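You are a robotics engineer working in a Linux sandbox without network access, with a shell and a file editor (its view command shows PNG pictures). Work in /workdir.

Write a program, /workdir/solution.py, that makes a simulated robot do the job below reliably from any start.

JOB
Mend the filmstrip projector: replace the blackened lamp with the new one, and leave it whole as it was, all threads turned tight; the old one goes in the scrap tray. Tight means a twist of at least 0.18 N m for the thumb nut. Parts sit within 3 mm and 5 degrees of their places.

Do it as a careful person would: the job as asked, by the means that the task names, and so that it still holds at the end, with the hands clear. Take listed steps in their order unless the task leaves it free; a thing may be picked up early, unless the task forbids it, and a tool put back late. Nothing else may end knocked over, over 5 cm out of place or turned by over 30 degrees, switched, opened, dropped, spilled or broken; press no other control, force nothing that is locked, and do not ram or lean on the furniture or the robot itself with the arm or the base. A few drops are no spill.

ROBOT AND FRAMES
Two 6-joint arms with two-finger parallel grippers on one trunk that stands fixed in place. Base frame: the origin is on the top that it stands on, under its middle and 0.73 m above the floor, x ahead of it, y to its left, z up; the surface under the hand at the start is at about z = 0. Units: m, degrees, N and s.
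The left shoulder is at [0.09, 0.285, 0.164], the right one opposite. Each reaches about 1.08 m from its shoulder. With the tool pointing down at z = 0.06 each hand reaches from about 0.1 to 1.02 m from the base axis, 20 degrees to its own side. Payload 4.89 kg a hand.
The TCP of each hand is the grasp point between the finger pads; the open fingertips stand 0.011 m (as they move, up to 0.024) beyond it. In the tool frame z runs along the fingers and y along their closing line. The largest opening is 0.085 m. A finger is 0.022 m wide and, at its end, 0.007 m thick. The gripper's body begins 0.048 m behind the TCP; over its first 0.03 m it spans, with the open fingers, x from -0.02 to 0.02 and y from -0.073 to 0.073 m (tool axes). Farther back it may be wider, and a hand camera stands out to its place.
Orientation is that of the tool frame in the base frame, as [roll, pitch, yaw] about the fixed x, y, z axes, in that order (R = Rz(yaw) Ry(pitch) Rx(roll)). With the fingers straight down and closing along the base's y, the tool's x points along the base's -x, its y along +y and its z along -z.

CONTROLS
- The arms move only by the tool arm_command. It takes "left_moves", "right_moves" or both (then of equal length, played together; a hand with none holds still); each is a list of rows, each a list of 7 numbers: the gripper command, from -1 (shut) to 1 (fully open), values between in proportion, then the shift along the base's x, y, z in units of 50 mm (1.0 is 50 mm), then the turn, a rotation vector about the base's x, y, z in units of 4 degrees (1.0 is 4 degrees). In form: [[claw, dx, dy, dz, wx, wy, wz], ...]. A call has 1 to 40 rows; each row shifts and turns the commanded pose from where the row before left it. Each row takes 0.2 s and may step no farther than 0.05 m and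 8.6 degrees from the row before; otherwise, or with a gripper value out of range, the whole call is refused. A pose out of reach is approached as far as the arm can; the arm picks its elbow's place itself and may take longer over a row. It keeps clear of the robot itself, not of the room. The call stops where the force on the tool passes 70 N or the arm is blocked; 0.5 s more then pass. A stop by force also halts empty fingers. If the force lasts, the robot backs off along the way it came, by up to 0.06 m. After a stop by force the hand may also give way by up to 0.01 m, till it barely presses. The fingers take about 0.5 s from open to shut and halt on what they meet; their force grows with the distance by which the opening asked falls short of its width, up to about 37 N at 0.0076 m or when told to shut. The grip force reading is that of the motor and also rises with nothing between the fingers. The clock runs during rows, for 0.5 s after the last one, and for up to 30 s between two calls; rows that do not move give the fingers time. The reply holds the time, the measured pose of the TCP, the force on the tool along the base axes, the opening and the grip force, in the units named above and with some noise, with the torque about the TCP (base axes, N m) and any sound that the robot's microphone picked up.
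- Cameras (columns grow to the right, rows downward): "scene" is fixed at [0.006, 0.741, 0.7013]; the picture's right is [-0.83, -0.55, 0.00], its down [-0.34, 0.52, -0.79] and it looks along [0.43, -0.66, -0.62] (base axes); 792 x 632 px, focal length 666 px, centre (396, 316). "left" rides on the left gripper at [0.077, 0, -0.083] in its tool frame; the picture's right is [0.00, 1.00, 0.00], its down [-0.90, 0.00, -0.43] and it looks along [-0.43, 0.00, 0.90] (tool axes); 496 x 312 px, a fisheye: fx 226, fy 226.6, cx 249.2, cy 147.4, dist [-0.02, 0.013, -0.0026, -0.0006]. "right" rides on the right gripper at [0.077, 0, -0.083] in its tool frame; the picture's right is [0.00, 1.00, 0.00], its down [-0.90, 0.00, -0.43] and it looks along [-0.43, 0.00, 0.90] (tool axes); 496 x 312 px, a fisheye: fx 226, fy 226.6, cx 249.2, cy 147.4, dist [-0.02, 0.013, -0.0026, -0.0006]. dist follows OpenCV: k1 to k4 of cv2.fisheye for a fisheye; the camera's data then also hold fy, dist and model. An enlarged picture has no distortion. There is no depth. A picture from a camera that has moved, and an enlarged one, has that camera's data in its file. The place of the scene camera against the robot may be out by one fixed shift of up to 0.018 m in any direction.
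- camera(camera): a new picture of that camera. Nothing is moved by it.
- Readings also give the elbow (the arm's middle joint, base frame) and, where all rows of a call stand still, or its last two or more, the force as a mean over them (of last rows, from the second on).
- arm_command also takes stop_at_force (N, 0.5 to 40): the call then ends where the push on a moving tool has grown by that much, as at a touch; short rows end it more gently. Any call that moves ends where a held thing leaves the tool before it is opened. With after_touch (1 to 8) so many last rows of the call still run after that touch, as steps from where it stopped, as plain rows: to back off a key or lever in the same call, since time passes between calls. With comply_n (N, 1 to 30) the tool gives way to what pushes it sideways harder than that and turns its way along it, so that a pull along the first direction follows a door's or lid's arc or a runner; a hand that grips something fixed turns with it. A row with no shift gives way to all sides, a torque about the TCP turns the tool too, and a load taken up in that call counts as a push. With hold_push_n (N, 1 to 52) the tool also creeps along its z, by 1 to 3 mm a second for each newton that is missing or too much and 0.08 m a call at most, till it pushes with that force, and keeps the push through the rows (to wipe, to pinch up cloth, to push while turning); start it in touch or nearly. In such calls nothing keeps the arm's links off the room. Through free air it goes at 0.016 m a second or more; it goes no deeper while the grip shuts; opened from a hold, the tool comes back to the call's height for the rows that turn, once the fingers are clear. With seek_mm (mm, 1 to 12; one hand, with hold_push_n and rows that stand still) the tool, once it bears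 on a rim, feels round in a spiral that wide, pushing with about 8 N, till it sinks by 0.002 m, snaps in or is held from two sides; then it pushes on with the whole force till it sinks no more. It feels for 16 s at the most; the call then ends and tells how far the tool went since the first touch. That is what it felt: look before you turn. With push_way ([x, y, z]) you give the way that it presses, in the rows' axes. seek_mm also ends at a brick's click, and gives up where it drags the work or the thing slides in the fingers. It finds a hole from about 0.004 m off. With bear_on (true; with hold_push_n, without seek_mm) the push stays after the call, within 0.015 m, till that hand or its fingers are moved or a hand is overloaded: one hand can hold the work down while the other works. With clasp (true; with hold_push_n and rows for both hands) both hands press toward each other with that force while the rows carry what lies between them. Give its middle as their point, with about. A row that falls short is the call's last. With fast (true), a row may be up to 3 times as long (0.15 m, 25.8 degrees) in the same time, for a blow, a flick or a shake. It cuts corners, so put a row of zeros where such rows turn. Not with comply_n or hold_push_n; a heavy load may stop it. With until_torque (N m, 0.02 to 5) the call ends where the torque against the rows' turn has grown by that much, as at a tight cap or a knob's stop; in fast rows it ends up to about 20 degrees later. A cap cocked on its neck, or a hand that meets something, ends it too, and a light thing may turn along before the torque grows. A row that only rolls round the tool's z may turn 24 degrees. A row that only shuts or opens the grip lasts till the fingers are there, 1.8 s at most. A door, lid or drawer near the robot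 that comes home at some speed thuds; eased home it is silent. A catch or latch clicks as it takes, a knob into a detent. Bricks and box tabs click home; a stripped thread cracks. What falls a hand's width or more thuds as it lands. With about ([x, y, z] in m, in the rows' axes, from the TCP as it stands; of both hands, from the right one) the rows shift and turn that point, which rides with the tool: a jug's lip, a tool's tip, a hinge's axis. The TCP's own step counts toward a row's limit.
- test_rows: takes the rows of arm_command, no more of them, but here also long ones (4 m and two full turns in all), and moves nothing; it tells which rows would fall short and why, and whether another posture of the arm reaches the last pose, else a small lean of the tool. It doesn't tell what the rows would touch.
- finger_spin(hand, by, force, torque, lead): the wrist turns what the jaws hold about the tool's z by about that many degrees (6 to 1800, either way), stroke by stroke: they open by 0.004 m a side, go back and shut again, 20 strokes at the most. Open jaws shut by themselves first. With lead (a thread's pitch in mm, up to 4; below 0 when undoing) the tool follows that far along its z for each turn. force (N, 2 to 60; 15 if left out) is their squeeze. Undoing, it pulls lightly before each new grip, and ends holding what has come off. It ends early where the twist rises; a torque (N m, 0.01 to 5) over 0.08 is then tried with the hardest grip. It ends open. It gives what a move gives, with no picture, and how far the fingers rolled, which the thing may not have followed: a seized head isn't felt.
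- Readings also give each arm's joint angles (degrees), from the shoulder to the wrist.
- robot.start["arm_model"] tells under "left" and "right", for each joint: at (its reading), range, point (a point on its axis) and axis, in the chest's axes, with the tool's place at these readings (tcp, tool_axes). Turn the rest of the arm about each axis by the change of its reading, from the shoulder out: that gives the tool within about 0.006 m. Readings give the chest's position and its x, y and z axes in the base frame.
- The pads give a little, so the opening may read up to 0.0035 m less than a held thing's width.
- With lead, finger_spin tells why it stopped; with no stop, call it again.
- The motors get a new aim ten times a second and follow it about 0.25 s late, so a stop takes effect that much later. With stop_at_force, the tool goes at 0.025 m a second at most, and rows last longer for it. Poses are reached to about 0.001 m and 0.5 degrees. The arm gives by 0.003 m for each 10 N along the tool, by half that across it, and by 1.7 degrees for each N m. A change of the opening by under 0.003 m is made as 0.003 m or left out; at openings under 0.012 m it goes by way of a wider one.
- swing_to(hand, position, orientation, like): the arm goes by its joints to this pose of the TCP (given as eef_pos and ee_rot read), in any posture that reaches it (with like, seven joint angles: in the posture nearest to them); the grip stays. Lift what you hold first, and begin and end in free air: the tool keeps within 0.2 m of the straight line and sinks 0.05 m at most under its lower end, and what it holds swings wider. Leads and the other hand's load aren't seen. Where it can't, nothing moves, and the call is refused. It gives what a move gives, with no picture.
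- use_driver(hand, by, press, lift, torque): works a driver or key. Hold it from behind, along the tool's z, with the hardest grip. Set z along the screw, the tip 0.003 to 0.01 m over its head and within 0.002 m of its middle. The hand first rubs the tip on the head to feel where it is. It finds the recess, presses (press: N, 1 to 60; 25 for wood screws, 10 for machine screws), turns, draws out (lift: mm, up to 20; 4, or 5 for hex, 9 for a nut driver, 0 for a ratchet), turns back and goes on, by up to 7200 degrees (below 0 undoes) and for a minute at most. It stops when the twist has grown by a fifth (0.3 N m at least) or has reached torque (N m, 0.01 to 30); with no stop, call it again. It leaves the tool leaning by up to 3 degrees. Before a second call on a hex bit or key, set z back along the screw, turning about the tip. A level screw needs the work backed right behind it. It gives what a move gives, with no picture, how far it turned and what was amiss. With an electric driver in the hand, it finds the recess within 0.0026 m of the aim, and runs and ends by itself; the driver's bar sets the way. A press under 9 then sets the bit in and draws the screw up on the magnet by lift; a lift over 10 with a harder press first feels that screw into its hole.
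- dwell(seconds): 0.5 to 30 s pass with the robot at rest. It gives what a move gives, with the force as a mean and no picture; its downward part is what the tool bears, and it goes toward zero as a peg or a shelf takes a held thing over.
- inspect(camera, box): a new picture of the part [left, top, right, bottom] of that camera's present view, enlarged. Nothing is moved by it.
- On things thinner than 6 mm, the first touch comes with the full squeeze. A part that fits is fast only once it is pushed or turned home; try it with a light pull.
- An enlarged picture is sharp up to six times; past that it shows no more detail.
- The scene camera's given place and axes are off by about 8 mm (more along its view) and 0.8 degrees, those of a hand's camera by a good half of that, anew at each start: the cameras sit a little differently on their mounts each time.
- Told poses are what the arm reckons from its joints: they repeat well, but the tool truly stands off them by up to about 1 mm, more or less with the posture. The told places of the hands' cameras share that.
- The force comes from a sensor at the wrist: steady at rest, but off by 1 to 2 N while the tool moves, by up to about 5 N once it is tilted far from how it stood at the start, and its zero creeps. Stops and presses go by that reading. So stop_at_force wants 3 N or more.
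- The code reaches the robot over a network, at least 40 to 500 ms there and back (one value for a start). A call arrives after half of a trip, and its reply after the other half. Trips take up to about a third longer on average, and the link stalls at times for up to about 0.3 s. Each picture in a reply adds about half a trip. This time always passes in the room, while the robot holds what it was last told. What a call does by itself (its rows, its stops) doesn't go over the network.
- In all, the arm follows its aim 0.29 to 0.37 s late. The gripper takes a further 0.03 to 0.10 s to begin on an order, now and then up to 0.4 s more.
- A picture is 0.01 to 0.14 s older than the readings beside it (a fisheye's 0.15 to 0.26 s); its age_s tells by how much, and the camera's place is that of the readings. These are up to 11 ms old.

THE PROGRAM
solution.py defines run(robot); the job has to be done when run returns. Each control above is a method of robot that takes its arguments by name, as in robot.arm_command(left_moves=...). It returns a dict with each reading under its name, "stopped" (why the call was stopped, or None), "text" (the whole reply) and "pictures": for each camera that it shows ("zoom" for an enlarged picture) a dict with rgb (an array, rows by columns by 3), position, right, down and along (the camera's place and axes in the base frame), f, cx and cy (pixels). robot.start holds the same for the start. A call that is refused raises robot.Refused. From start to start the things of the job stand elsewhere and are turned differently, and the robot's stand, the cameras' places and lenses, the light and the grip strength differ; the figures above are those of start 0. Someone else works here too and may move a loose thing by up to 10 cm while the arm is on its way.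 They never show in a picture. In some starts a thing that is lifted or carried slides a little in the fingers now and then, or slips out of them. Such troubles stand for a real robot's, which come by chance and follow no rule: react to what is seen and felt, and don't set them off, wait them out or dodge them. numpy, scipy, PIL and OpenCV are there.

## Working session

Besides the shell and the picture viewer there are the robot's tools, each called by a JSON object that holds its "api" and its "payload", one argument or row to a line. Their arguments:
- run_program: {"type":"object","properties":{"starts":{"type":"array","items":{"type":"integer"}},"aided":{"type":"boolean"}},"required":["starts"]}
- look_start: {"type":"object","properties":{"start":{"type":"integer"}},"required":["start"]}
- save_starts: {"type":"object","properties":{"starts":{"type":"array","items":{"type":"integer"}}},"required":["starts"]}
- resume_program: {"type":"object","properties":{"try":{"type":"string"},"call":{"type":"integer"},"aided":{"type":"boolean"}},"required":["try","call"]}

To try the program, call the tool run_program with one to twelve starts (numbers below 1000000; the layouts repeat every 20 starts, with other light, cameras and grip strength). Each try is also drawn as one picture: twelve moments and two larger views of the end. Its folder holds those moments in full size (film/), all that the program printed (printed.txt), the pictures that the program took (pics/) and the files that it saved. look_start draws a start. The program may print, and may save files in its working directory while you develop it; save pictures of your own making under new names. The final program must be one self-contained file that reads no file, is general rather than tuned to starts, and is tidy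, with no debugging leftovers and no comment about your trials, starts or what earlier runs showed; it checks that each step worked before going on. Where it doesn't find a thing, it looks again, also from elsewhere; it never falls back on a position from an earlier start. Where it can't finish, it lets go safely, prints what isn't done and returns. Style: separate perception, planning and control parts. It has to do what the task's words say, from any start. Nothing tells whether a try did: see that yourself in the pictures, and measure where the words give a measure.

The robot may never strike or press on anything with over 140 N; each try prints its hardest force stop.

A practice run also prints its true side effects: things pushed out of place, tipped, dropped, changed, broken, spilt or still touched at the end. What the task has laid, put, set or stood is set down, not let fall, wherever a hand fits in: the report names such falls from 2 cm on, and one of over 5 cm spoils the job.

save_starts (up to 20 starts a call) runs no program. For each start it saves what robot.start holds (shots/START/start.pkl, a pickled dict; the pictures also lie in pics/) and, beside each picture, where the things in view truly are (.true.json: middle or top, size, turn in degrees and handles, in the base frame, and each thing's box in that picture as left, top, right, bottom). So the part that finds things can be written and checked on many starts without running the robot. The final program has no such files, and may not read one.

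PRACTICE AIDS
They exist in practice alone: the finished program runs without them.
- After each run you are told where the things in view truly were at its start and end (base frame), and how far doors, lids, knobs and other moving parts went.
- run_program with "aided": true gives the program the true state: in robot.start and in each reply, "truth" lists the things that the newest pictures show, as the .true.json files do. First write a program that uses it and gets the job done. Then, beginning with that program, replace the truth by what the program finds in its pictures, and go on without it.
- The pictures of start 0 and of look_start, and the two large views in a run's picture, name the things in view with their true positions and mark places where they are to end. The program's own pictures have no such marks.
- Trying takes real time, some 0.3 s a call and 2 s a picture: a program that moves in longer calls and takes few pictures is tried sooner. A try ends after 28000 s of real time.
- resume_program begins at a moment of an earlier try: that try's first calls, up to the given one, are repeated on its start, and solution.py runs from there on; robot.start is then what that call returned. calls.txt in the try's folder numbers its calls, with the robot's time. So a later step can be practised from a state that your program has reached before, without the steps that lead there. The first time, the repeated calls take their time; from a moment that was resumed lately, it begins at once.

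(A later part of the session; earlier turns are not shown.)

```bash
cd /workdir; cat src/c_perception.py
```

```text
# ==================================================================================================
# Perception
# ==================================================================================================

CONTRAST = np.array([[0.58, 0.58, 0.58], [2.1, -2.1, 0], [1.2, 1.2, -2.4]], np.float32)
MAP_CELL = 0.004
MAP = grid(np.arange(0.04, 0.70, MAP_CELL), np.arange(-0.56, 0.60, MAP_CELL))

# How far a thing may be from its guessed pose: millimetres along, and degrees about, x, y and z.
FLAT = (10, 10, 0.3, 0.1, 0.1, 10)  # standing on a known level
RAISED = (10, 10, 5, 0.3, 0.3, 10)  # standing on something
LOOSE = (10, 10, 6, 10, 10, 10)  # lying anyhow
THREADED = (3, 3, 4, 0.1, 0.1, 0.1)  # on a post
GUIDED = (0.5, 0.5, 4, 2, 2, 2)  # on its way into its seat
HOOKED = (3, 3, 3, 8, 4, 5)  # hanging askew on a post
PINCHED = (6, 0.5, 6, 0.3, 5, 0.7)  # between the fingers, in the tool's axes

CHANCE = 0.25  # the support that a wrong pose finds
SURE = 0.5  # the merit from which the fit of a part leaves little doubt


def camera_pose(picture):
    pose = shift(*picture["position"])
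    axes = np.array([picture["right"], picture["down"], picture["along"]]).T
    pose[:3, :3] = Rotation.from_matrix(axes).as_matrix()
    return pose


def project(lens, camera, points):
    local = carry(inv(camera), points)
    flat = local[..., :2] / np.maximum(local[..., 2:], 1e-4)
    if "dist" in lens:
        angle = np.arctan(norm(flat, axis=-1, keepdims=True))
        flat = unit(flat) * angle * np.polyval([*lens["dist"][::-1], 1], angle ** 2)
    return flat * (lens["f"], lens.get("fy", lens["f"])) + (lens["cx"], lens["cy"])


def nudge(values):
    """The pose for a shift in millimetres and a rotation vector."""
    return shift(*np.asarray(values[:3]) / 1000) @ turn(*values[3:6])


def sample(image, pixels, outside=0.0):
    count = pixels.size // 2
    rows = np.resize(pixels.astype(np.float32), (count // 512 + 1, 512, 2))
    found = cv2.remap(image, rows, None, cv2.INTER_LINEAR, borderMode=cv2.BORDER_CONSTANT, borderValue=outside)
    return found.reshape(-1, *image.shape[2:])[:count].reshape(pixels.shape[:-1] + image.shape[2:])


class View:
    """A picture, the pose of its camera, and by name the bodies that were known when it was taken."""

    def __init__(self, picture, correction, table_colour, bodies):
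        self.lens = picture
        self.camera = camera_pose(picture) @ correction
        self.eye = place(self.camera)
        self.bodies = bodies
        rgb = cv2.GaussianBlur(picture["rgb"].astype(np.float32), (0, 0), 1.0)
        self.size = np.array(rgb.shape[1::-1])
        contrast = rgb @ CONTRAST.T
        self.dx = cv2.Sobel(contrast, cv2.CV_32F, 1, 0) / 8
        self.dy = cv2.Sobel(contrast, cv2.CV_32F, 0, 1) / 8
        self.grain = 1.0 + 1.5 * np.median(np.sqrt((self.dx ** 2 + self.dy ** 2).sum(-1)))
        red, green, blue = np.moveaxis(np.log(rgb + 6), -1, 0)
        self.colour = np.stack([red - green, blue - green, (red + green + blue) / 3], -1)
        if table_colour is None:
            seen = sample(self.colour, self.project(MAP[5:100, 65:250]), (np.nan,) * 3)
            table_colour = np.nanmedian(seen, axis=(0, 1))
        self.table_colour = table_colour

    def without(self, *names):
        view = copy(self)
        view.bodies = {name: body for name, body in self.bodies.items() if name not in names}
        return view

    def project(self, points):
        return project(self.lens, self.camera, points)

    def pixel_size(self, point):
        return norm(point - self.eye) / self.lens["f"]

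    def mask(self, bodies, margin=2):
        """The pixels that the bodies cover."""
        mask = np.zeros(self.size[::-1], np.uint8)
        for body in bodies:
            for solid in body.shape.solids:
                points = carry(body.pose, solid.points)
                points = points[(points - self.eye) @ self.camera[:3, 2] > 0.02]
                if len(points) > 2:
                    cv2.fillConvexPoly(mask, cv2.convexHull(self.project(points).astype(np.int32)), 1)
        return cv2.dilate(mask, np.ones((2 * margin + 1,) * 2, np.uint8)) > 0

    def tint(self, name):
        image = np.float32(TINTS[name.removeprefix("not ")](*np.moveaxis(self.colour - self.table_colour, -1, 0)))
        return 1 - image if name.startswith("not ") else image

    def shows(self, points, bodies=()):
        """Which points lie in the picture with no body before them."""
        pixels = self.project(points)
        seen = np.all((pixels > 5) & (pixels < self.size - 6), -1)
        if "dist" in self.lens:
            seen &= norm(pixels - self.size / 2, axis=-1) < 0.46 * self.size[0]
        ways, lengths = unit(self.eye - points), norm(self.eye - points, axis=-1)
        for body in (*bodies, *self.bodies.values()):
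            reach = np.maximum(np.sum((body.middle - points) * ways, -1, keepdims=True), 0)
            rays = np.flatnonzero(seen & (norm(points + reach * ways - body.middle, axis=-1) < body.shape.radius))
            gone = np.full(len(rays), 0.0006)
            while len(rays):
                gap = body.distance(points[rays] + gone[:, None] * ways[rays], opaque=True)
                seen[rays[gap < -0.0002]] = False
                gone += np.maximum(gap, 0.0003 + 0.15 * np.minimum(gone, 0.015))
                going = seen[rays] & (gone < np.minimum(reach[rays, 0] + body.shape.radius, lengths[rays]))
                rays, gone = rays[going], gone[going]
        return seen

    def outline(self, body, spacing=4):
        """The body's visible edge points in its own frame, and the edges' normals in the picture."""
        local = body.shape.outline(carry(inv(body.pose), self.eye))
        world = moved(body.pose, local)
        pixels = self.project(world[:, :3])
        along = unit(self.project(world[:, :3] + 1e-4 * world[:, 3:]) - pixels)
        seen = np.flatnonzero(self.shows(world[:, :3], [body]))
        _, first = np.unique(pixels[seen] // spacing, axis=0, return_index=True)
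        keep = seen[first]
        return local[keep, :3], along[keep, ::-1] * (1, -1)

    def edges_at(self, pixels, normals):
        """The contrast along the normals, and how clearly it is an edge that runs that way (0 to 1)."""
        dx, dy = sample(self.dx, pixels), sample(self.dy, pixels)
        nx, ny = normals[..., :1], normals[..., 1:]
        across, along = norm(dx * nx + dy * ny, axis=-1), norm(dy * nx - dx * ny, axis=-1)
        return across, np.maximum(across ** 2 - 3 * along ** 2, 0) / (across ** 2 + self.grain ** 2)

    def edge_offsets(self, pixels, normals, reach):
        """How far the nearest clear edge lies along each normal, and how clear it is."""
        steps = np.arange(-reach - 1, reach + 1.1, 0.5)
        contrast, clarity = self.edges_at(pixels[:, None] + steps[:, None] * normals[:, None], normals[:, None])
        before, here, after = contrast[:, :-2], contrast[:, 1:-1], contrast[:, 2:]
        clarity = clarity[:, 1:-1] * ((here >= before) & (here > after))
        best = np.arange(len(pixels)), np.argmax(clarity * here ** 0.3 * np.exp(-(steps[1:-1] / reach) ** 2), 1)
        bend = np.minimum(before - 2 * here + after, -1e-6)[best]
        return steps[1:-1][best[1]] + np.clip(0.25 * (before - after)[best] / bend, -0.3, 0.3), clarity[best]


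class Colours:
    """How well a thing of one kind would account for the colours in a view (0 to 1).

    It may show against the supports; where other known bodies are, the colours tell nothing.
    """

    def __init__(self, view, kind, supports=SUPPORTS):
        self.view, self.kind = view, kind
        hidden = view.mask(body for name, body in view.bodies.items() if name not in supports)
        self.maps = [cv2.GaussianBlur(np.where(hidden, np.float32(0.5), view.tint(tint)), (0, 0), 1.0)
                     for tint, _ in kind.patches]

    def score(self, pose, shifts=np.zeros((1, 3))):
        shares = [sample(image, self.view.project(carry(pose, points) + shifts[:, None]), 0.5).mean(-1)
                  for image, (_, points) in zip(self.maps, self.kind.patches)]
        if self.kind.pinches:
            end_on = unit(self.view.eye - place(pose) - shifts) @ pose[:3, 2] > 0.7  # its top then hides the rest
            shares = [np.where(end_on, shares[0], share) for share in shares]
            around = carry(pose, self.kind.shape.middle) + rings(self.kind.shape.radius + 0.006, 0, count=16)
            shares.append(1 - sample(self.maps[0], self.view.project(around + shifts[:, None]), 0.5).mean(-1))
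        return np.prod(shares, 0) ** (1 / len(shares))

    def search(self, resting, centre, radius, count=3):
        """The best poses on the level of `centre` and within `radius` of it."""
        size = self.kind.shape.radius
        step = np.clip(size / 12, 0.0025, 0.007)
        span = np.arange(-radius, radius, step)
        spots = grid(span, span).reshape(-1, 3)
        spots = spots[norm(spots, axis=1) < radius] + centre
        anchors = carry(resting, self.kind.patches[0][1])
        slack = round(norm(anchors[:, :2], axis=1).min() / self.view.pixel_size(centre))
        wanted = cv2.dilate(np.float32(self.maps[0] > 0.7), np.ones((2 * slack + 1,) * 2))
        spots = spots[sample(wanted, self.view.project(spots + (0, 0, anchors[:, 2].mean()))) > 0.5]
        if not len(spots):
            return []
        period = self.kind.period if abs(resting[2, 2]) > 0.99 else 360
        twist = np.degrees(2 * step / size) * (period > 0)
        yaws = np.arange(0, period, twist) if period else [0]
        scores = np.array([self.score(turn(z=yaw) @ resting, spots) for yaw in yaws])
        poses = []
        while len(poses) < count and scores.max() > 0.45:
            yaw, spot = np.unravel_index(scores.argmax(), scores.shape)
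            poses.append(self.polish(shift(*spots[spot]) @ turn(z=yaws[yaw]) @ resting, step, twist))
            scores[:, norm(spots - spots[spot], axis=1) < min(size, 0.04)] = 0
        return poses

    def polish(self, pose, step, twist):
        for scale in (1, 0.5, 0.25):
            shifts = patch(-1, 1, -1, 1, 0, 5, 5) * step * scale
            pivot = shift(*carry(pose, self.kind.shape.middle))
            poses = [pivot @ turn(z=share * twist * scale) @ inv(pivot) @ pose for share in (0, -0.3, 0.3, -0.6, 0.6)]
            scores = np.array([self.score(trial, shifts) - 0.1 * norm(shifts, axis=1) for trial in poses])
            best = np.unravel_index(scores.argmax(), scores.shape)
            pose = shift(*shifts[best[1]]) @ poses[best[0]]
        return pose


def slide(view, body, radius, axes):
    """The body's pose, shifted in the x-y plane of `axes` to where its outline meets most edges."""
    points, normals = view.outline(body, spacing=7)
    if len(points) < 8:
        return body.pose
    step = 2 * view.pixel_size(body.middle)
    span = step * np.arange(-(radius // step), radius // step + 1)
    shifts = grid(span, span).reshape(-1, 3) @ axes[:3, :3].T
    _, clarity = view.edges_at(view.project(carry(body.pose, points) + shifts[:, None]), normals)
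    return shift(*shifts[np.argmax(clarity.mean(1) - 2 * norm(shifts, axis=1))]) @ body.pose


def fit_edges(views, body, spread, axes, reaches=(7, 4, 2.5, 2)):
    """The pose at which the body's outline lies on the edges in the views, and their support (0 to 1).

    `spread` tells how far it may lie from the given pose, in millimetres and degrees along `axes`.
    """
    pivot = shift(*body.middle - place(axes)) @ axes
    stiffness = np.asarray(spread, float) ** -2
    values = np.zeros(6)

    def pose_at(trial):
        return pivot @ nudge(trial) @ inv(pivot) @ body.pose

    def pixels_at(trial):
        pose = pose_at(trial)
        return [view.project(carry(pose, points)) for view, (points, _) in zip(views, outlines)]

    for index, reach in enumerate(reaches):
        if index % 2 == 0:
            outlines = [view.outline(Body(body.shape, pose_at(values))) for view in views]
            if min(len(points) for points, _ in outlines) < 15:
                return body.pose, 0.0
            normals = np.vstack([normal for _, normal in outlines])
        for _ in range(2):
            pixels = pixels_at(values)
            offsets, clarity = np.hstack([view.edge_offsets(spots, normal, reach)
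                                          for view, spots, (_, normal) in zip(views, pixels, outlines)])
            slopes = np.stack([np.sum((np.vstack(pixels_at(values + 0.01 * way)) - np.vstack(pixels)) * normals, 1)
                               for way in np.eye(6)], 1) / 0.01
            change = np.zeros(6)
            for width in np.array([1, 0.6, 0.4, 0.3, 0.3]) * reach:
                weights = 0.25 * clarity / (1 + ((offsets - slopes @ change) / width) ** 2) ** 2
                change = np.linalg.solve(slopes.T @ (weights[:, None] * slopes) + np.diag(stiffness),
                                         slopes.T @ (weights * offsets) - stiffness * values)
            values = values + change
    return pose_at(values), float(np.mean(clarity * np.exp(-((offsets - slopes @ change) / 1.5) ** 2)))


def fit_on_table(views, body, spread):
    """Like `fit_edges`, but the body may not sink into the table."""
    pose, support = fit_edges(views, body, spread, np.eye(4))
    fitted = Body(body.shape, pose)
    depth, way = -fitted.points[:, 2].min(), views[-1].eye - fitted.middle
    if depth < 0.002:
        return pose, support
    return fit_edges(views, Body(body.shape, shift(*way * depth / way[2]) @ pose), FLAT, np.eye(4))


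def sightings(name, view, centre, radius, count, supports=SUPPORTS):
    """The thing in the poses that the colours speak for, the likeliest first."""
    kind = KINDS[name]
    colours = Colours(view, kind, supports)
    poses = [pose for rest in kind.rests for pose in colours.search(kind.resting(rest), centre, radius, count)]
    return [Body(kind.shape, pose) for pose in sorted(poses, key=lambda pose: -colours.score(pose)[0])]


def perches(body, view, height):
    """Where a roughly seen body can lie: about where it is, or up to that much higher on the line of sight."""
    def free(pose):
        return all(Body(body.shape, pose).gap(other) > -0.0025
                   for name, other in view.bodies.items() if name in SUPPORTS)

    beside = filter(free, (shift(*step) @ body.pose for step in [(0, 0, 0), *rings(0.005, 0)]))
    way = (view.eye - body.middle) / (view.eye - body.middle)[2]
    poses = [shift(*rise * way) @ body.pose for rise in np.arange(0, height, 0.002)]
    clear = [free(pose) for pose in poses]
    borne = [pose for pose, here, below in zip(poses[1:], clear[1:], clear)
             if here and not below and not free(shift(z=-0.005) @ pose)]
    return [Body(body.shape, pose) for pose in [*itertools.islice(beside, 1), *borne]]


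def leads(name, view, areas, table):
    """A few sightings in each area, apart from each other and off the heaps, each as a list of its perches.

    The projector has the same colours as the parts, so what shows against it comes last.
    """
    seen = []
    for supports, (centre, radius) in itertools.product((set(SUPPORTS) - {"projector"}, SUPPORTS), areas):
        enough = len(seen) + 3
        for body in sightings(name, view, centre, radius, 10, supports):
            if len(seen) < enough and apart(body.middle, seen):
                bodies = perches(body, view, 0.15) if KINDS[name].pinches else [body]
                if bodies and table.distance(body.middle[None]) > 0:
                    seen.append(body.middle)
                    yield bodies


def best_fit(name, views, bodies, spreads, riders=()):
    """Fit a thing from each of some rough poses. Returns the best fit's merit (0 if it is no good) and pose.

    The best fit has the most outline on edges, beyond what chance would put there. A fit with a later one of the
    spreads has to be clearly better.
    """
    kind, fits = KINDS[name], []
    colours = Colours(views[-1], kind)
    for body in bodies:
        views[-1].bodies.update({part: Body(KINDS[part].shape, body.pose @ SEATS[part].pose) for part in riders})
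        start = Body(body.shape, slide(views[-1], body, 0.006, np.eye(4)))
        for rank, spread in enumerate(spreads):
            pose, support = fit_on_table(views, start, spread)
            colour, length = colours.score(pose)[0], len(views[-1].outline(Body(body.shape, pose))[0])
            fits.append(((0.9 ** rank * support * colour ** 0.5 - CHANCE) * length, support, colour, pose))
    _, support, colour, pose = max(fits, key=lambda fit: fit[0], default=(0, 0, 0, None))
    merit = colour * support
    return merit if colour > 0.5 and merit > 0.7 * kind.support else 0, pose


def guesses(name, view, body):
    """The ways in which a thing may lie about where the given body is."""
    kind, level = KINDS[name], max(body.points[:, 2].min(), 0)
    near = sightings(name, view, np.r_[body.middle[:2], level], 0.03, 1)
    if not kind.pinches:
        return near
    leaning = [Body(kind.shape, shift(*guess.middle[:2], level) @ turn(z=yaw) @ kind.resting(lean))
               for guess in near[:1] for lean in kind.leans for yaw in range(0, 360, 45)]
    return [perch for guess in near for perch in perches(guess, view, 0.016)] + leaning


def fit_uncalibrated(view, body):
    """Like `fit_edges`, for a camera that may sit well off its given place, most of all along its view."""
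    way = unit(view.eye - body.middle)
    starts = [slide(view, Body(body.shape, shift(*way * depth) @ body.pose), 0.016, np.eye(4))
              for depth in np.linspace(-0.024, 0.024, 7)]
    return max((fit_edges([view], Body(body.shape, start), (8, 8, 8, 1, 1, 4), np.eye(4)) for start in starts),
               key=lambda fit: fit[1])


def solve_mount(views, poses):
    """The camera's error on its mount and the hood's pose, from the hood's pose as each view has it."""
    corners = patch(-0.05, 0.05, -0.028, 0.028, 0.104, 3, 3)
    level = shift(*place(poses[0])[:2], SEATS["hood"].pose[2, 3]) @ turn(z=heading(poses[0][:3, 0]))

    def hood(values):
        return level @ nudge([*values[6:9], 0, 0, values[9]])

    def misses(values):
        pixels = [(project(view.lens, view.camera @ nudge(values), carry(hood(values), corners))
                   - view.project(carry(pose, corners))).ravel() for view, pose in zip(views, poses)]
        return np.r_[np.concatenate(pixels), values[:3] / 5, values[3:6] / 0.3, values[8] / 0.4]

    result = least_squares(misses, np.zeros(10))
    return nudge(result.x), hood(result.x), float(np.sqrt(np.mean(result.fun ** 2)))


class Table:
    """Which part of the table is bare, and what lies on it besides the things of the job."""

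    def __init__(self):
        self.bare = np.zeros(MAP.shape[:2], bool)
        self.covered = np.zeros(MAP.shape[:2], bool)
        self.room = np.zeros(MAP.shape[:2])
        self.heaps = np.ones(MAP.shape[:2])

    def update(self, view):
        pixels = view.project(MAP)
        steep = unit(view.eye - MAP)[..., 2] > 0.6
        seen = steep & (sample(np.float32(view.mask(view.bodies.values(), margin=4)), pixels, 1.0) == 0)
        bare = sample(view.tint("table"), pixels) > 0.5
        self.bare[seen], self.covered[seen] = bare[seen], ~bare[seen]
        self.room = ndimage.distance_transform_edt(ndimage.binary_closing(self.bare)) * MAP_CELL
        heaps = ndimage.binary_opening(self.covered, np.ones((5, 5)))
        self.heaps = (ndimage.distance_transform_edt(~heaps) - ndimage.distance_transform_edt(heaps)) * MAP_CELL

    def distance(self, points):
        """How far points are from the unknown things, which are taken for steep heaps."""
        cells = ((points - MAP[0, 0]) / MAP_CELL)[:, :2].T
        aside = ndimage.map_coordinates(self.heaps, cells, order=1, mode="nearest")
        return np.maximum(0.55 * points[:, 2] + 0.83 * aside, points[:, 2] - 0.09)


class Scene:
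    """What is known of the things: their poses, which are on the projector and which is held."""

    def __init__(self):
        self.poses = {}
        self.mounted = set()
        self.held = None
        self.in_hand = None
        self.table = Table()

    def body(self, name):
        return Body(KINDS[name].shape, self.poses[name])

    def bodies(self, *without):
        return {name: self.body(name) for name in self.poses if name not in (self.held, *without)}

    def load(self, tool, in_hand=None):
        return Body(KINDS[self.held].shape, tool @ (self.in_hand if in_hand is None else in_hand))

    def let_go(self, tool):
        self.poses[self.held], self.held = tool @ self.in_hand, None

    def seat(self, name):
        return self.poses["projector"] @ SEATS[name].pose

    def record(self, name, pose):
        """Note a pose; of those that look the same, the one nearest to the last known."""
        before, period = self.poses.get(name), KINDS[name].period
        if before is not None and period:
            pose = max((pose @ turn(z=angle) for angle in range(0, 360, period)),
                       key=lambda twin: twin[:3, 0] @ before[:3, 0])
        if name == "projector":
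            for part in self.mounted:
                self.poses[part] = pose @ (SEATS[part].pose if before is None else inv(before) @ self.poses[part])
        self.poses[name] = pose


class Eye:
    """Finds and measures things with the hand's camera, from wherever the hand is."""

    def __init__(self, arm, scene):
        self.arm, self.scene = arm, scene
        self.lens = arm.robot.start["pictures"][arm.side]
        self.mount = inv(arm.pose) @ camera_pose(self.lens)
        self.correction = np.eye(4)
        self.table_colour = None

    def view(self, point=None, half=None):
        """The whole picture, or an enlarged one that shows `half` to each side of a point."""
        if point is None:
            picture = self.arm.call("camera", camera=self.arm.side)["pictures"][self.arm.side]
        else:
            camera = self.arm.pose @ self.mount @ self.correction
            size = np.array(self.lens["rgb"].shape[1::-1])
            reach = np.clip(self.lens["f"] * np.arctan(half / norm(point - place(camera))), 30, size.min() / 2)
            middle = np.clip(project(self.lens, camera, point), reach, size - reach)
            box = [int(edge) for edge in (*(middle - reach), *(middle + reach))]
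            picture = self.arm.call("inspect", camera=self.arm.side, box=box)["pictures"]["zoom"]
        tool = camera_pose(picture) @ inv(self.mount)
        bodies = {"hand": hand(tool, self.arm.opening), **self.scene.bodies()}
        if self.scene.held:
            bodies[self.scene.held] = self.scene.load(tool)
        view = View(picture, self.correction, self.table_colour, bodies)
        self.table_colour = view.table_colour
        return view

    def close_view(self, name, margin=0.018):
        body = self.scene.load(self.arm.pose) if name == self.scene.held else self.scene.body(name)
        if name == "projector":
            return self.view(carry(body.pose, (0, -0.02, 0.1)), 0.085)
        return self.view(body.middle, body.shape.radius + margin)

    def measure(self, name, view, radius=0.010, spread=FLAT):
        """Refine the place and heading of a thing that is about where it was. Tells whether it is there."""
        view = view.without(name)
        pose = slide(view, self.scene.body(name), radius, np.eye(4))
        pose, support = fit_edges([view], Body(KINDS[name].shape, pose), spread, np.eye(4))
        there = support > KINDS[name].support
        if there:
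            self.scene.record(name, pose)
        return there

    def measure_load(self):
        """Refine the held part's pose in the hand. Tells whether it was seen there."""
        name = self.scene.held
        view = self.close_view(name).without(name)
        tool, load = view.bodies["hand"].pose, self.scene.load(view.bodies["hand"].pose)
        fits = []
        for pitch in (0, -8, 8, -16, 16):
            pivot = tool @ shift(z=0.015)
            pose = slide(view, Body(load.shape, pivot @ turn(y=pitch) @ inv(pivot) @ load.pose), 0.008, tool)
            fits.append(fit_edges([view], Body(load.shape, pose), PINCHED, tool))
            if fits[-1][1] > KINDS[name].support + 0.12:
                break
        pose, support = max(fits, key=lambda fit: fit[1])
        if support > KINDS[name].support:
            self.scene.in_hand = inv(tool) @ pose
        return support > KINDS[name].support

    def find(self, name, areas, not_at):
        """Search the view for a thing and fit it in an enlarged view of each lead, up to the first sure fit.

        Returns the merit and the pose of each fit that is any good. For a bulky thing any such fit is sure.
        """
        kind, riders, fits = KINDS[name], self.scene.mounted if name == "projector" else (), []
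        for bodies in leads(name, self.view().without(name, *riders), areas, self.scene.table):
            view = self.view(bodies[-1].middle, 1.3 * kind.shape.radius + 0.02).without(name, *riders)
            rough = [guess for body in bodies for guess in guesses(name, view, body)]
            merit, pose = best_fit(name, [view], rough, [RAISED if kind.pinches or riders else FLAT], riders)
            if merit and apart(carry(pose, kind.shape.middle), not_at):
                fits.append((merit if kind.pinches else 1, pose))
                if fits[-1][0] > SURE:
                    break
        return fits

    def make_out(self, name, views):
        """Tell from close views which way a part lies, and measure it. Tells whether it is there."""
        views, body = [view.without(name) for view in views], self.scene.body(name)
        merit, pose = best_fit(name, views, [body, *guesses(name, views[-1], body)], [RAISED, LOOSE])
        if merit:
            self.scene.record(name, pose)
        return merit > 0

    def finds_seated(self, name, view):
        """Whether a part is on its seat, or caught on its guide over it; if so, it counts as mounted."""
        kind, seat, projector, view = KINDS[name], SEATS[name], self.scene.poses["projector"], view.without(name)
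        fits = [fit_edges([view], Body(kind.shape, projector @ shift(z=rise) @ seat.pose), GUIDED, projector)
                for rise in np.arange(0, seat.entry, 0.003)]
        for askew in seat.askew:
            pose = slide(view, Body(kind.shape, projector @ askew), 0.006, np.eye(4))
            fits.append(fit_edges([view], Body(kind.shape, pose), HOOKED, projector))
        pose, support = max(fits, key=lambda fit: fit[1])
        seated = support > kind.support + 0.1 and Colours(view.without(*self.scene.mounted), kind).score(pose)[0] > 0.5
        if seated:
            self.scene.record(name, pose)
            self.scene.mounted.add(name)
        return seated

    def missing(self, known=()):
        """The things, besides those known to be, that should be in sight but show neither colour nor outline."""
        names, wide = [], self.view()
        for name, body in self.scene.bodies(*self.scene.mounted, *known).items():
            view = wide.without(name, *(self.scene.mounted if name == "projector" else ()))
            tint, points = KINDS[name].patches[0]
            points = carry(body.pose, points)
            points = points[view.shows(points) & (unit(view.eye - points)[:, 2] > 0.5)]
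            faded = len(points) > 10 and sample(view.tint(tint), view.project(points)).mean() < 0.3
            if faded and not self.measure(name, self.close_view(name)):
                names.append(name)
        return names
```

```bash
cd /workdir; cat src/d_planning.py src/e_control.py
```

```text
# ==================================================================================================
# Planning
# ==================================================================================================

# Where the parts are laid out round the projector, in its frame, so that none is carried over another.
LAYOUT = {"new lamp": (-0.105, -0.205, 0), "first nut": (-0.115, -0.06, 0), "second nut": (-0.12, 0.02, 0),
          "hood": (0.055, 0.29, 0), "clamp bar": (0.03, 0.175, 0), "chimney": (0, 0.097, 0),
          "old lamp": (0.05, -0.20, 0)}


class NoWay(Failure):
    """None of the poses asked for can be reached."""


class Hemmed(Failure):
    """The hand can't get at a part."""

    def __init__(self, name):
        super().__init__(f"no grip on the {name} is free and within reach")
        self.name = name


def straight(start, end, step=0.03, other_way=False):
    """Poses from one to another along a line; `other_way` takes the long way round the tool's z."""
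    lean = swing(start[:3, 2], end[:3, 2])
    roll = heading((inv(turned(start, turn(*lean))) @ end)[:3, 0])
    if other_way:
        roll -= np.copysign(360, roll)
    way = place(end) - place(start)
    count = int(np.ceil(max(norm(way) / step, np.hypot(norm(lean), roll) / 8, 1)))
    return [shift(*way * share) @ turned(start, turn(*lean * share)) @ turn(z=roll * share)
            for share in np.arange(1, count + 1) / count]


def pointing_down(point, yaw=0.0, pitch=0.0):
    return shift(*point) @ turn(z=yaw) @ DOWN @ turn(y=pitch)


def at_height(pose, height):
    return shift(z=height - pose[2, 3]) @ pose


def backed_off(tool, distance=0.055):
    return tool @ shift(z=-distance)


def lookouts(point, unlike=(), screens=()):
    """Poses from which the hand's camera sees a point from near by, but not as the given views do.

    Those from which one of the screens would hide it come last.
    """
    def screened(tool):
        sight = np.linspace(carry(tool, CAMERA.middle), point, 30)[:-3]
        return any(body.distance(sight).min() < 0.005 for body in screens)

    tools = [pointing_down(point + (0, 0, height), yaw) @ shift(y=aside)
             for height, aside, yaw in itertools.product((0.11, 0.16, 0.22), (0, 0.07, -0.07), (0, 90, -90, 180))]
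    eyes = [view.eye[:2] for view in unlike]
    return sorted((tool for tool in tools if apart(carry(tool, CAMERA.middle)[:2], eyes, 0.055)), key=screened)


class Chain:
    """The arm's joints, to keep a path within their ranges and the wrist clear of things."""

    def __init__(self, start, side):
        model, chest = start["arm_model"][side], np.array(start["chest position"])
        self.used = [index for index, axis in enumerate(model["axis"]) if norm(axis) > 0.5]
        self.points = np.array(model["point"])[self.used] + chest
        self.axes = unit(np.array(model["axis"])[self.used])
        self.rest = np.array(model["at"])[self.used]
        self.limits = np.array(model["range"])[self.used] + (4, -4)
        self.tool = shift(*(model["tcp"] + chest))
        self.tool[:3, :3] = Rotation.from_matrix(np.array(model["tool_axes"]).T).as_matrix()

    def forward(self, angles):
        motion, points, axes = np.eye(4), [], []
        for point, axis, angle in zip(self.points, self.axes, angles - self.rest):
            points.append(carry(motion, point))
            axes.append(motion[:3, :3] @ axis)
            motion = motion @ shift(*point) @ turn(*axis * angle) @ shift(*-point)
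        return motion @ self.tool, np.array(points), np.array(axes)

    def wrists(self, path, joints):
        """The wrist's joint centres along a path, or None where a joint would leave its range."""
        angles, centres = np.array(joints)[self.used], []
        for goal in path:
            for _ in range(12):
                tool, points, axes = self.forward(angles)
                error = np.r_[place(goal) - place(tool), np.radians(rotation_between(tool, goal))]
                if np.abs(error).max() < 1e-3:
                    break
                slopes = np.c_[np.cross(axes, place(tool) - points), axes].T
                change = np.linalg.solve(slopes.T @ slopes + 1e-6 * np.eye(6), slopes.T @ error)
                angles = angles + np.degrees(np.clip(change, -0.5, 0.5))
            if np.abs(error).max() > 1e-3 or np.any((angles < self.limits[:, 0]) | (angles > self.limits[:, 1])):
                return None
            centres += [points[3] - 0.02 * axes[3], points[4], points[5]]
        return np.array(centres)


@dataclass
class Grip:
    """How a part is to be taken: the pinch, the part's pose, and its pose in the tool frame."""
    pinch: Pinch
    part: np.ndarray
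    in_hand: np.ndarray

    @property
    def tool(self):
        return self.part @ inv(self.in_hand)


def grip_on(kind, pose, pinch, closing, lean=0, aside=0):
    """The grip that closes along a level direction, the tool leaning about it."""
    if not kind.period:
        across = np.cross(pose[:3, 2], (0, 0, 1)) if pinch.way else closing
        pose = pose @ turn(z=heading(pose[:3, :3].T @ across) - 90)
    if pinch.way:
        closing = pose[:3, :3] @ pinch.way * np.sign(pose[:3, :3] @ pinch.way @ closing)
    tool = pointing_down(carry(pose, (0, 0, pinch.height)), heading(closing) - 90)
    tool = turned(tool, turn(*swing(tool[:3, 1], closing))) @ shift(x=aside) @ turn(y=lean)
    sine, cosine = np.sin(np.radians(lean)), np.cos(np.radians(lean))
    ground = max(carry(pose, kind.shape.points)[:, 2].min(), 0)
    depth = min(pinch.depth, tool[2, 3] - ground - 0.001 - abs(closing[2]) * pinch.opening / 2)
    beyond = (depth - (PAD - 0.005 * abs(sine)) * abs(sine)) / cosine
    tool = tool @ shift(0.005 * sine, 0, beyond - fingertip(pinch.width))
    return Grip(pinch, pose, inv(tool) @ pose)


def grips(kind, pose):
    """Every grip on a part as it lies, the plainest first."""
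    for pinch in kind.pinches:
        if pinch.way:
            lines = [pose[:3, :3] @ pinch.way]
        elif abs(pose[2, 2]) < 0.9:
            lines = [unit(np.cross(pose[:3, 2], (0, 0, 1)))]
        else:
            lines = [turn(z=yaw)[:3, 1] for yaw in range(0, 180, 30)]
        closings = sorted((line * side for line in lines for side in (1, -1) if abs(line[2]) < 0.5),
                          key=lambda closing: -closing[1])
        for aside, lean, closing in itertools.product(pinch.asides, (0, 20, -20, 50, 58, -32), closings):
            grip = grip_on(kind, pose, pinch, closing, lean, aside)
            if hand(grip.tool, pinch.width + 0.004).gap(Body(kind.shape, pose)) > 0.001:
                yield grip


def set_down_poses(kind, in_hand, opening):
    """The turns in which a part so held can be let go of on the table, the most upright first.

    Each comes with the tool's pose for it. A part that is to topple may hang a little over the table.
    """
    for rest in sorted({(side * x, side * y) for x, y in kind.rests + kind.topples for side in (1, -1)}, key=norm):
        tool = kind.resting(rest) @ inv(in_hand)
        rise = max(0.0003 - lowest(tool, opening), 0)
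        if tool[2, 2] < -0.45 and rise <= (0.012 if tuple(np.abs(rest)) in kind.topples else 0):
            yield rest, shift(z=rise) @ tool


def tilt_after(kind, grip):
    """The least tilt at which a part can be let go of from a grip."""
    return next((norm(rest) for rest, _ in set_down_poses(kind, grip.in_hand, grip.pinch.width)), np.inf)


def lowest(tool, opening):
    return min(hand(tool, opening).points[:, 2].min(), Body(CAMERA, tool).points[:, 2].min() - 0.004)


def alike(tool, other):
    return norm(place(tool) - place(other)) < 0.03 and norm(rotation_between(tool, other)) < 45


def thinned(spots, distance):
    kept = []
    for spot in spots:
        if apart(spot, kept, distance):
            kept.append(spot)
            yield spot


class Planner:
    """Chooses grips, places and paths that are within reach and clear of the things."""

    MARGIN = 0.018
    WRIST = 0.065
    ASKEW = 7  # the tilt from which a part on the projector does not count as level

    def __init__(self, arm, scene):
        self.arm, self.scene = arm, scene
        self.chain = Chain(arm.robot.start, arm.side)

    def clearance(self, tool, opening, without=(), loaded=False):
        movers = [hand(tool, opening), Body(CAMERA, tool)] + ([self.scene.load(tool)] if loaded else [])
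        gaps = [mover.gap(body) for mover in movers for body in self.scene.bodies(*without).values()]
        return min(*gaps, *(self.scene.table.distance(mover.points).min() for mover in movers))

    def passable(self, tool, opening):
        loaded = self.scene.held is not None
        height = min(lowest(tool, opening), self.scene.load(tool).points[:, 2].min() if loaded else 1)
        return height > 0.3 or height > self.MARGIN and self.clearance(tool, opening, (), loaded) > self.MARGIN

    def reachable(self, path):
        wrists = self.chain.wrists(path, self.arm.joints)
        if wrists is None:
            return False
        gaps = [wrists[:, 2], *(body.distance(wrists) for body in self.scene.bodies().values())]
        return np.min(gaps) > self.WRIST and self.arm.reaches(path)

    def route(self, goal, opening, then=None):
        """A path up, across and down to the goal, or None. From there `then` can be reached and left again."""
        start, last = self.arm.pose, []
        if then is not None:
            last = [shift(z=rise) @ then for rise in (0, -0.008, 0.03, 0.07, 0)]
            last += [shift(z=rise) @ backed_off(then, 0.07) for rise in (0, 0.07, 0.15)]
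        for other_way in (False, True):
            if self.chain.wrists(straight(start, goal, 0.1, other_way)[::-3][::-1] + last, self.arm.joints) is None:
                continue
            for levels in self.levels(goal):
                path = self.arch(goal, opening, other_way, levels)
                if self.reachable(path + last):
                    return path
        return None

    def levels(self, goal):
        """The heights at which the way across may begin and end. A load is carried low if it can be."""
        here = self.arm.pose[2, 3]
        low, high = sorted((here, goal[2, 3]))
        levels = [(max(high - lower, here), high) for lower in (0, 0.08, 0.16)]
        return dict.fromkeys([(low, low)] + levels if self.scene.held else levels)

    def climb(self, track, opening):
        """The heights along a track for a hand that rises where it has to, and never sinks."""
        heights = [0.0]
        for tool in track:
            heights.append(heights[-1])
            while not self.passable(at_height(tool, max(heights[-1], tool[2, 3])), opening):
                heights[-1] = max(heights[-1], tool[2, 3]) + 0.006
        return np.maximum(heights[1:], [tool[2, 3] for tool in track])

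    def arch(self, goal, opening, other_way, levels):
        """The path that goes across between the two levels, and over what is in its way."""
        step = 0.015 if self.scene.held else 0.03
        first, last = at_height(self.arm.pose, levels[0]), at_height(goal, levels[1])
        track = [first, *straight(first, last, step, other_way)]
        heights = np.minimum(self.climb(track, opening), self.climb(track[::-1], opening)[::-1])
        corners = [self.arm.pose, *map(at_height, track, ndimage.maximum_filter1d(heights, 3)), goal]
        return [tool for start, end in zip(corners, corners[1:]) for tool in straight(start, end, 1.2 * step)]

    def first_route(self, goals):
        for goal in goals:
            path = self.passable(goal, self.arm.opening) and self.route(goal, self.arm.opening)
            if path:
                return path
        raise NoWay("no way leads there")

    def room(self, name, grip):
        """How far the open hand stays from other things on its way to a grip."""
        without = ("projector", *self.scene.mounted) if name in self.scene.mounted else (name,)
        return min(self.clearance(backed_off(grip.tool, back), grip.pinch.opening, without)
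                   for back in (0, 0.025, 0.055))

    def approach(self, grip):
        return self.route(backed_off(grip.tool), grip.pinch.opening, then=grip.tool)

    def grip(self, name, tried):
        """A grip on a part and the path to its approach.

        Grips unlike the tool poses already tried come first, and of those the ones that let it be stood up.
        """
        ranked = []
        for order, grip in enumerate(self.options(name)):
            after = tilt_after(KINDS[name], grip)
            room = self.room(name, grip) if after <= 180 and lowest(grip.tool, grip.pinch.width) > 0 else 0
            if room > 0.001:
                ranked.append((sum(alike(grip.tool, tool) for tool in tried), after, room < 0.004, order, grip))
        for *_, grip in sorted(ranked):
            path = self.approach(grip)
            if path:
                return grip, path
        raise Hemmed(name)

    def leads_on(self, name, pose):
        """Whether a part laid down so could be taken again in a way that brings it nearer to standing."""
        kind = KINDS[name]
        return any(tilt_after(kind, grip) < tilt(pose) - 45 and self.room(name, grip) > 0.015 and self.approach(grip)
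                   for grip in grips(kind, pose))

    def options(self, name):
        """The grips on a part; on the projector they come from above, across the line of the posts."""
        kind, pose, across = KINDS[name], self.scene.poses[name], self.scene.poses["projector"][:3, 1]
        if name not in self.scene.mounted:
            return list(grips(kind, pose))
        level = turned(pose, levelling(pose)) if tilt(pose) > self.ASKEW else pose
        plain = [grip_on(kind, level, kind.pinches[0], closing)
                 for closing in sorted((across, -across), key=lambda closing: -closing[1])]
        return [Grip(grip.pinch, pose @ inv(level) @ grip.part, grip.in_hand) for grip in plain]

    def off_the_posts(self):
        """The tool's pose at which the held part has just cleared the posts.

        A part that hangs askew would wedge, so on the way it comes level about the hole that is on a post.
        """
        tool = self.arm.pose
        part = self.scene.load(tool).pose
        if tilt(part) > self.ASKEW:
            ends = [(-POST, 0, 0), (POST, 0, 0)]
            holes, posts = carry(part, ends), carry(self.scene.poses["projector"], ends)
            pivot = shift(*min(holes, key=lambda hole: norm((posts - hole)[:, :2], axis=1).min()))
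            tool = pivot @ levelling(part) @ inv(pivot) @ tool
        return shift(z=POST_TOP + 0.008 - self.scene.load(tool).pose[2, 3]) @ tool

    def renewed(self, name, grip):
        """The same grip for a part whose pose has been measured again."""
        return min((option for option in self.options(name) if option.pinch is grip.pinch),
                   key=lambda option: norm(rotation_between(option.tool, grip.tool))
                   + 1000 * norm(place(option.in_hand) - place(grip.in_hand)))

    def spots(self, name):
        """Bare places for the held part, other than where it lay: first those near its place in the layout.

        They keep off the robot's mast and the other arm, and are neither too near this arm nor too far from it.
        """
        shape, lying = KINDS[name].shape, tilt(self.scene.load(self.arm.pose).pose) > 45
        size = shape.radius if lying else norm(shape.points[:, :2], axis=1).max()
        spots = MAP[::2, ::2][self.scene.table.room[::2, ::2] > size + 0.012]
        spots = spots[norm((spots - self.scene.body(name).middle)[:, :2], axis=1) > 0.04]
        for other, body in self.scene.bodies(*self.scene.mounted).items():
            spots = spots[body.distance(spots + (0, 0, 0.01)) > size + (0.03 if KINDS[other].pinches else 0.022)]
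        own, other, mast = (norm((spots - self.chain.points[0] * scale)[:, :2], axis=1) for scale in (1, (1, -1, 1), 0))
        strain = np.max([np.zeros(len(spots)), 0.31 - own, own - 0.63, 0.38 - other, 0.21 - mast], axis=0)
        order = np.argsort(norm(spots - carry(self.scene.poses["projector"], LAYOUT[name]), axis=1) + 5 * strain)
        return list(itertools.islice(thinned(spots[order][strain[order] < 0.05], 0.04), 30))

    def placings(self, pinch, level, spots, leans):
        """The tool's pose `level`, taken to the spots and turned so that there is room round the hand."""
        level = turn(z=heading(self.arm.pose[:3, 1]) - heading(level[:3, 1])) @ level
        for lean, spot, yaw in itertools.product(leans, spots, (0, -45, 45, -90, 90, -135, 135, 180)):
            tool = shift(*spot) @ turn(y=-lean) @ turn(z=yaw) @ level
            if min(self.clearance(pose, pinch.opening) for pose in (tool, backed_off(tool))) > 0.012:
                yield tool

    def set_down(self, name, pinch, spots, leans):
        """A pose for the held part at one of the spots, and the hand's path to over it."""
        in_hand = self.scene.in_hand
        for rest, level in set_down_poses(KINDS[name], in_hand, pinch.width):
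            for tool in itertools.islice(self.placings(pinch, level, spots, leans), 120):
                if norm(rest) == 0 or tuple(np.abs(rest)) in KINDS[name].topples or self.leads_on(name, tool @ in_hand):
                    path = self.route(shift(z=0.025) @ tool, pinch.width, then=tool)
                    if path:
                        return tool @ in_hand, path
        raise Failure(f"there is no free place for the {name}")
# ==================================================================================================
# Control
# ==================================================================================================

class Dropped(Failure):
    """The held part has left the fingers."""


class Arm:
    """One arm of the robot. Every move checks that it got there and still holds what it held."""

    ROW_SHIFT, ROW_TURN, ROWS = 0.05, 4.0, 40
    GIVE = np.array([0.00015, 0.00015, 0.0003])  # metres for each newton, with the tool pointing down

    def __init__(self, robot, side):
        self.robot, self.side = robot, side
        self.readings = dict(robot.start)
        self.claw = 1.0
        self.held_width = None
        self.idle_force = self.force
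        self.sounds = ""

    def reading(self, name):
        return self.readings[f"{self.side}_{name}"]

    @property
    def pose(self):
        pose = shift(*self.reading("eef_pos"))
        pose[:3, :3] = Rotation.from_euler("xyz", self.reading("ee_rot"), degrees=True).as_matrix()
        return pose

    @property
    def joints(self):
        return self.reading("joint angles")

    @property
    def opening(self):
        return self.reading("grip_width")

    @property
    def force(self):
        return np.array(self.reading("contact_force"))

    def call(self, control, **arguments):
        try:
            reply = getattr(self.robot, control)(**arguments)
        except self.robot.Refused as refusal:
            raise Failure(f"{control} was refused: {refusal}") from None
        self.readings.update(reply)
        self.sounds += " ".join(text for text in reply["text"].splitlines() if text.startswith("heard"))
        return reply

    def rows(self, path):
        return [[self.claw, *map(float, (place(end) - place(start)) / self.ROW_SHIFT),
                 *map(float, rotation_between(start, end) / self.ROW_TURN)]
                for start, end in zip([self.pose, *path], path)]

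    def still(self, count):
        return [[self.claw, 0, 0, 0, 0, 0, 0]] * count

    def command(self, rows, **options):
        """Play rows. Returns why they were stopped, or None."""
        for first in range(0, len(rows), self.ROWS):
            reply = self.call("arm_command", **{f"{self.side}_moves": rows[first:first + self.ROWS]}, **options)
            if self.held_width is not None and self.opening < 0.5 * self.held_width:
                self.held_width = None
                raise Dropped("the part slipped out of the fingers")
            if "out of reach" in reply["text"]:
                raise Failure("the arm fell short of its goal")
            if reply["stopped"]:
                return reply["stopped"]
        return None

    def reaches(self, path):
        """Whether the arm can follow a path; of a long one, the end is tested in full and the rest at intervals."""
        poses = path[:-10][::len(path) // (self.ROWS - 10) + 1] + path[-10:]
        return "every row is in reach" in self.call("test_rows", **{f"{self.side}_moves": self.rows(poses)})["text"]

    def follow(self, path):
        """Go along a path through free air and come to rest."""
        goal = path[-1]
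        stopped = self.command(self.rows(path) + self.still(2))
        if not stopped and norm(place(self.pose) - place(goal)) > 0.002 and norm(self.force) < 8:
            stopped = self.command(self.rows(straight(self.pose, goal)) + self.still(2))
        if stopped or norm(place(self.pose) - place(goal)) > 0.006:
            raise Failure(f"the hand did not get to its goal ({stopped or 'it hangs on something'})")
        self.idle_force = self.force

    def move(self, goal, step=0.02):
        self.follow(straight(self.pose, goal, step))

    def feel(self, goal, force=5.0):
        """Go slowly toward a goal. Tells whether a touch stopped the hand."""
        return self.command(self.rows(straight(self.pose, goal, 0.004)), stop_at_force=force) is not None

    def ease(self, offset):
        """Shift the hand's aim a little, whether or not the hand can follow."""
        self.command(self.rows([shift(*offset) @ self.pose]) + self.still(2))

    def press(self, force, **options):
        """Push straight down, then take the load off."""
        self.command(self.still(10), hold_push_n=force, push_way=[0, 0, -1], **options)
        for _ in range(3):
            if norm(self.force) > 5:
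                self.ease(self.GIVE * self.force)

    def pull(self, limit):
        """Draw up little by little. Tells whether what is held came free; if not, the hand goes back."""
        start = self.pose[2, 3]
        for _ in range(25):
            self.ease((0, 0, 0.0015))
            risen, pull = self.pose[2, 3] - start, (self.idle_force - self.force)[2]
            if risen > 0.003 and pull < 3:
                return True
            if pull > limit or risen > 0.015:
                break
        self.ease((0, 0, -risen - self.GIVE[2] * pull))
        return False

    def open(self, width):
        self.claw, self.held_width = float(np.clip(2 * width / FULL_OPENING - 1, -1, 1)), None
        self.command(self.still(2))

    def close(self, width):
        """Shut the fingers. Tells whether they hold something about that wide."""
        self.claw = -1.0
        self.command(self.still(2))
        if abs(self.opening - width) < 0.0035:
            self.held_width = width
        return self.held_width is not None

    def spin(self, angle, **options):
        """Turn a nut stroke by stroke. Returns why the fingers stopped."""
        self.held_width = None
        reply = self.call("finger_spin", hand=self.side, by=angle, force=30, lead=np.copysign(1.0, angle), **options)
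        self.claw = -1.0 if self.reading("finger_force") > 10 else 2 * self.opening / FULL_OPENING - 1
        return reply["stopped"] or ""
```

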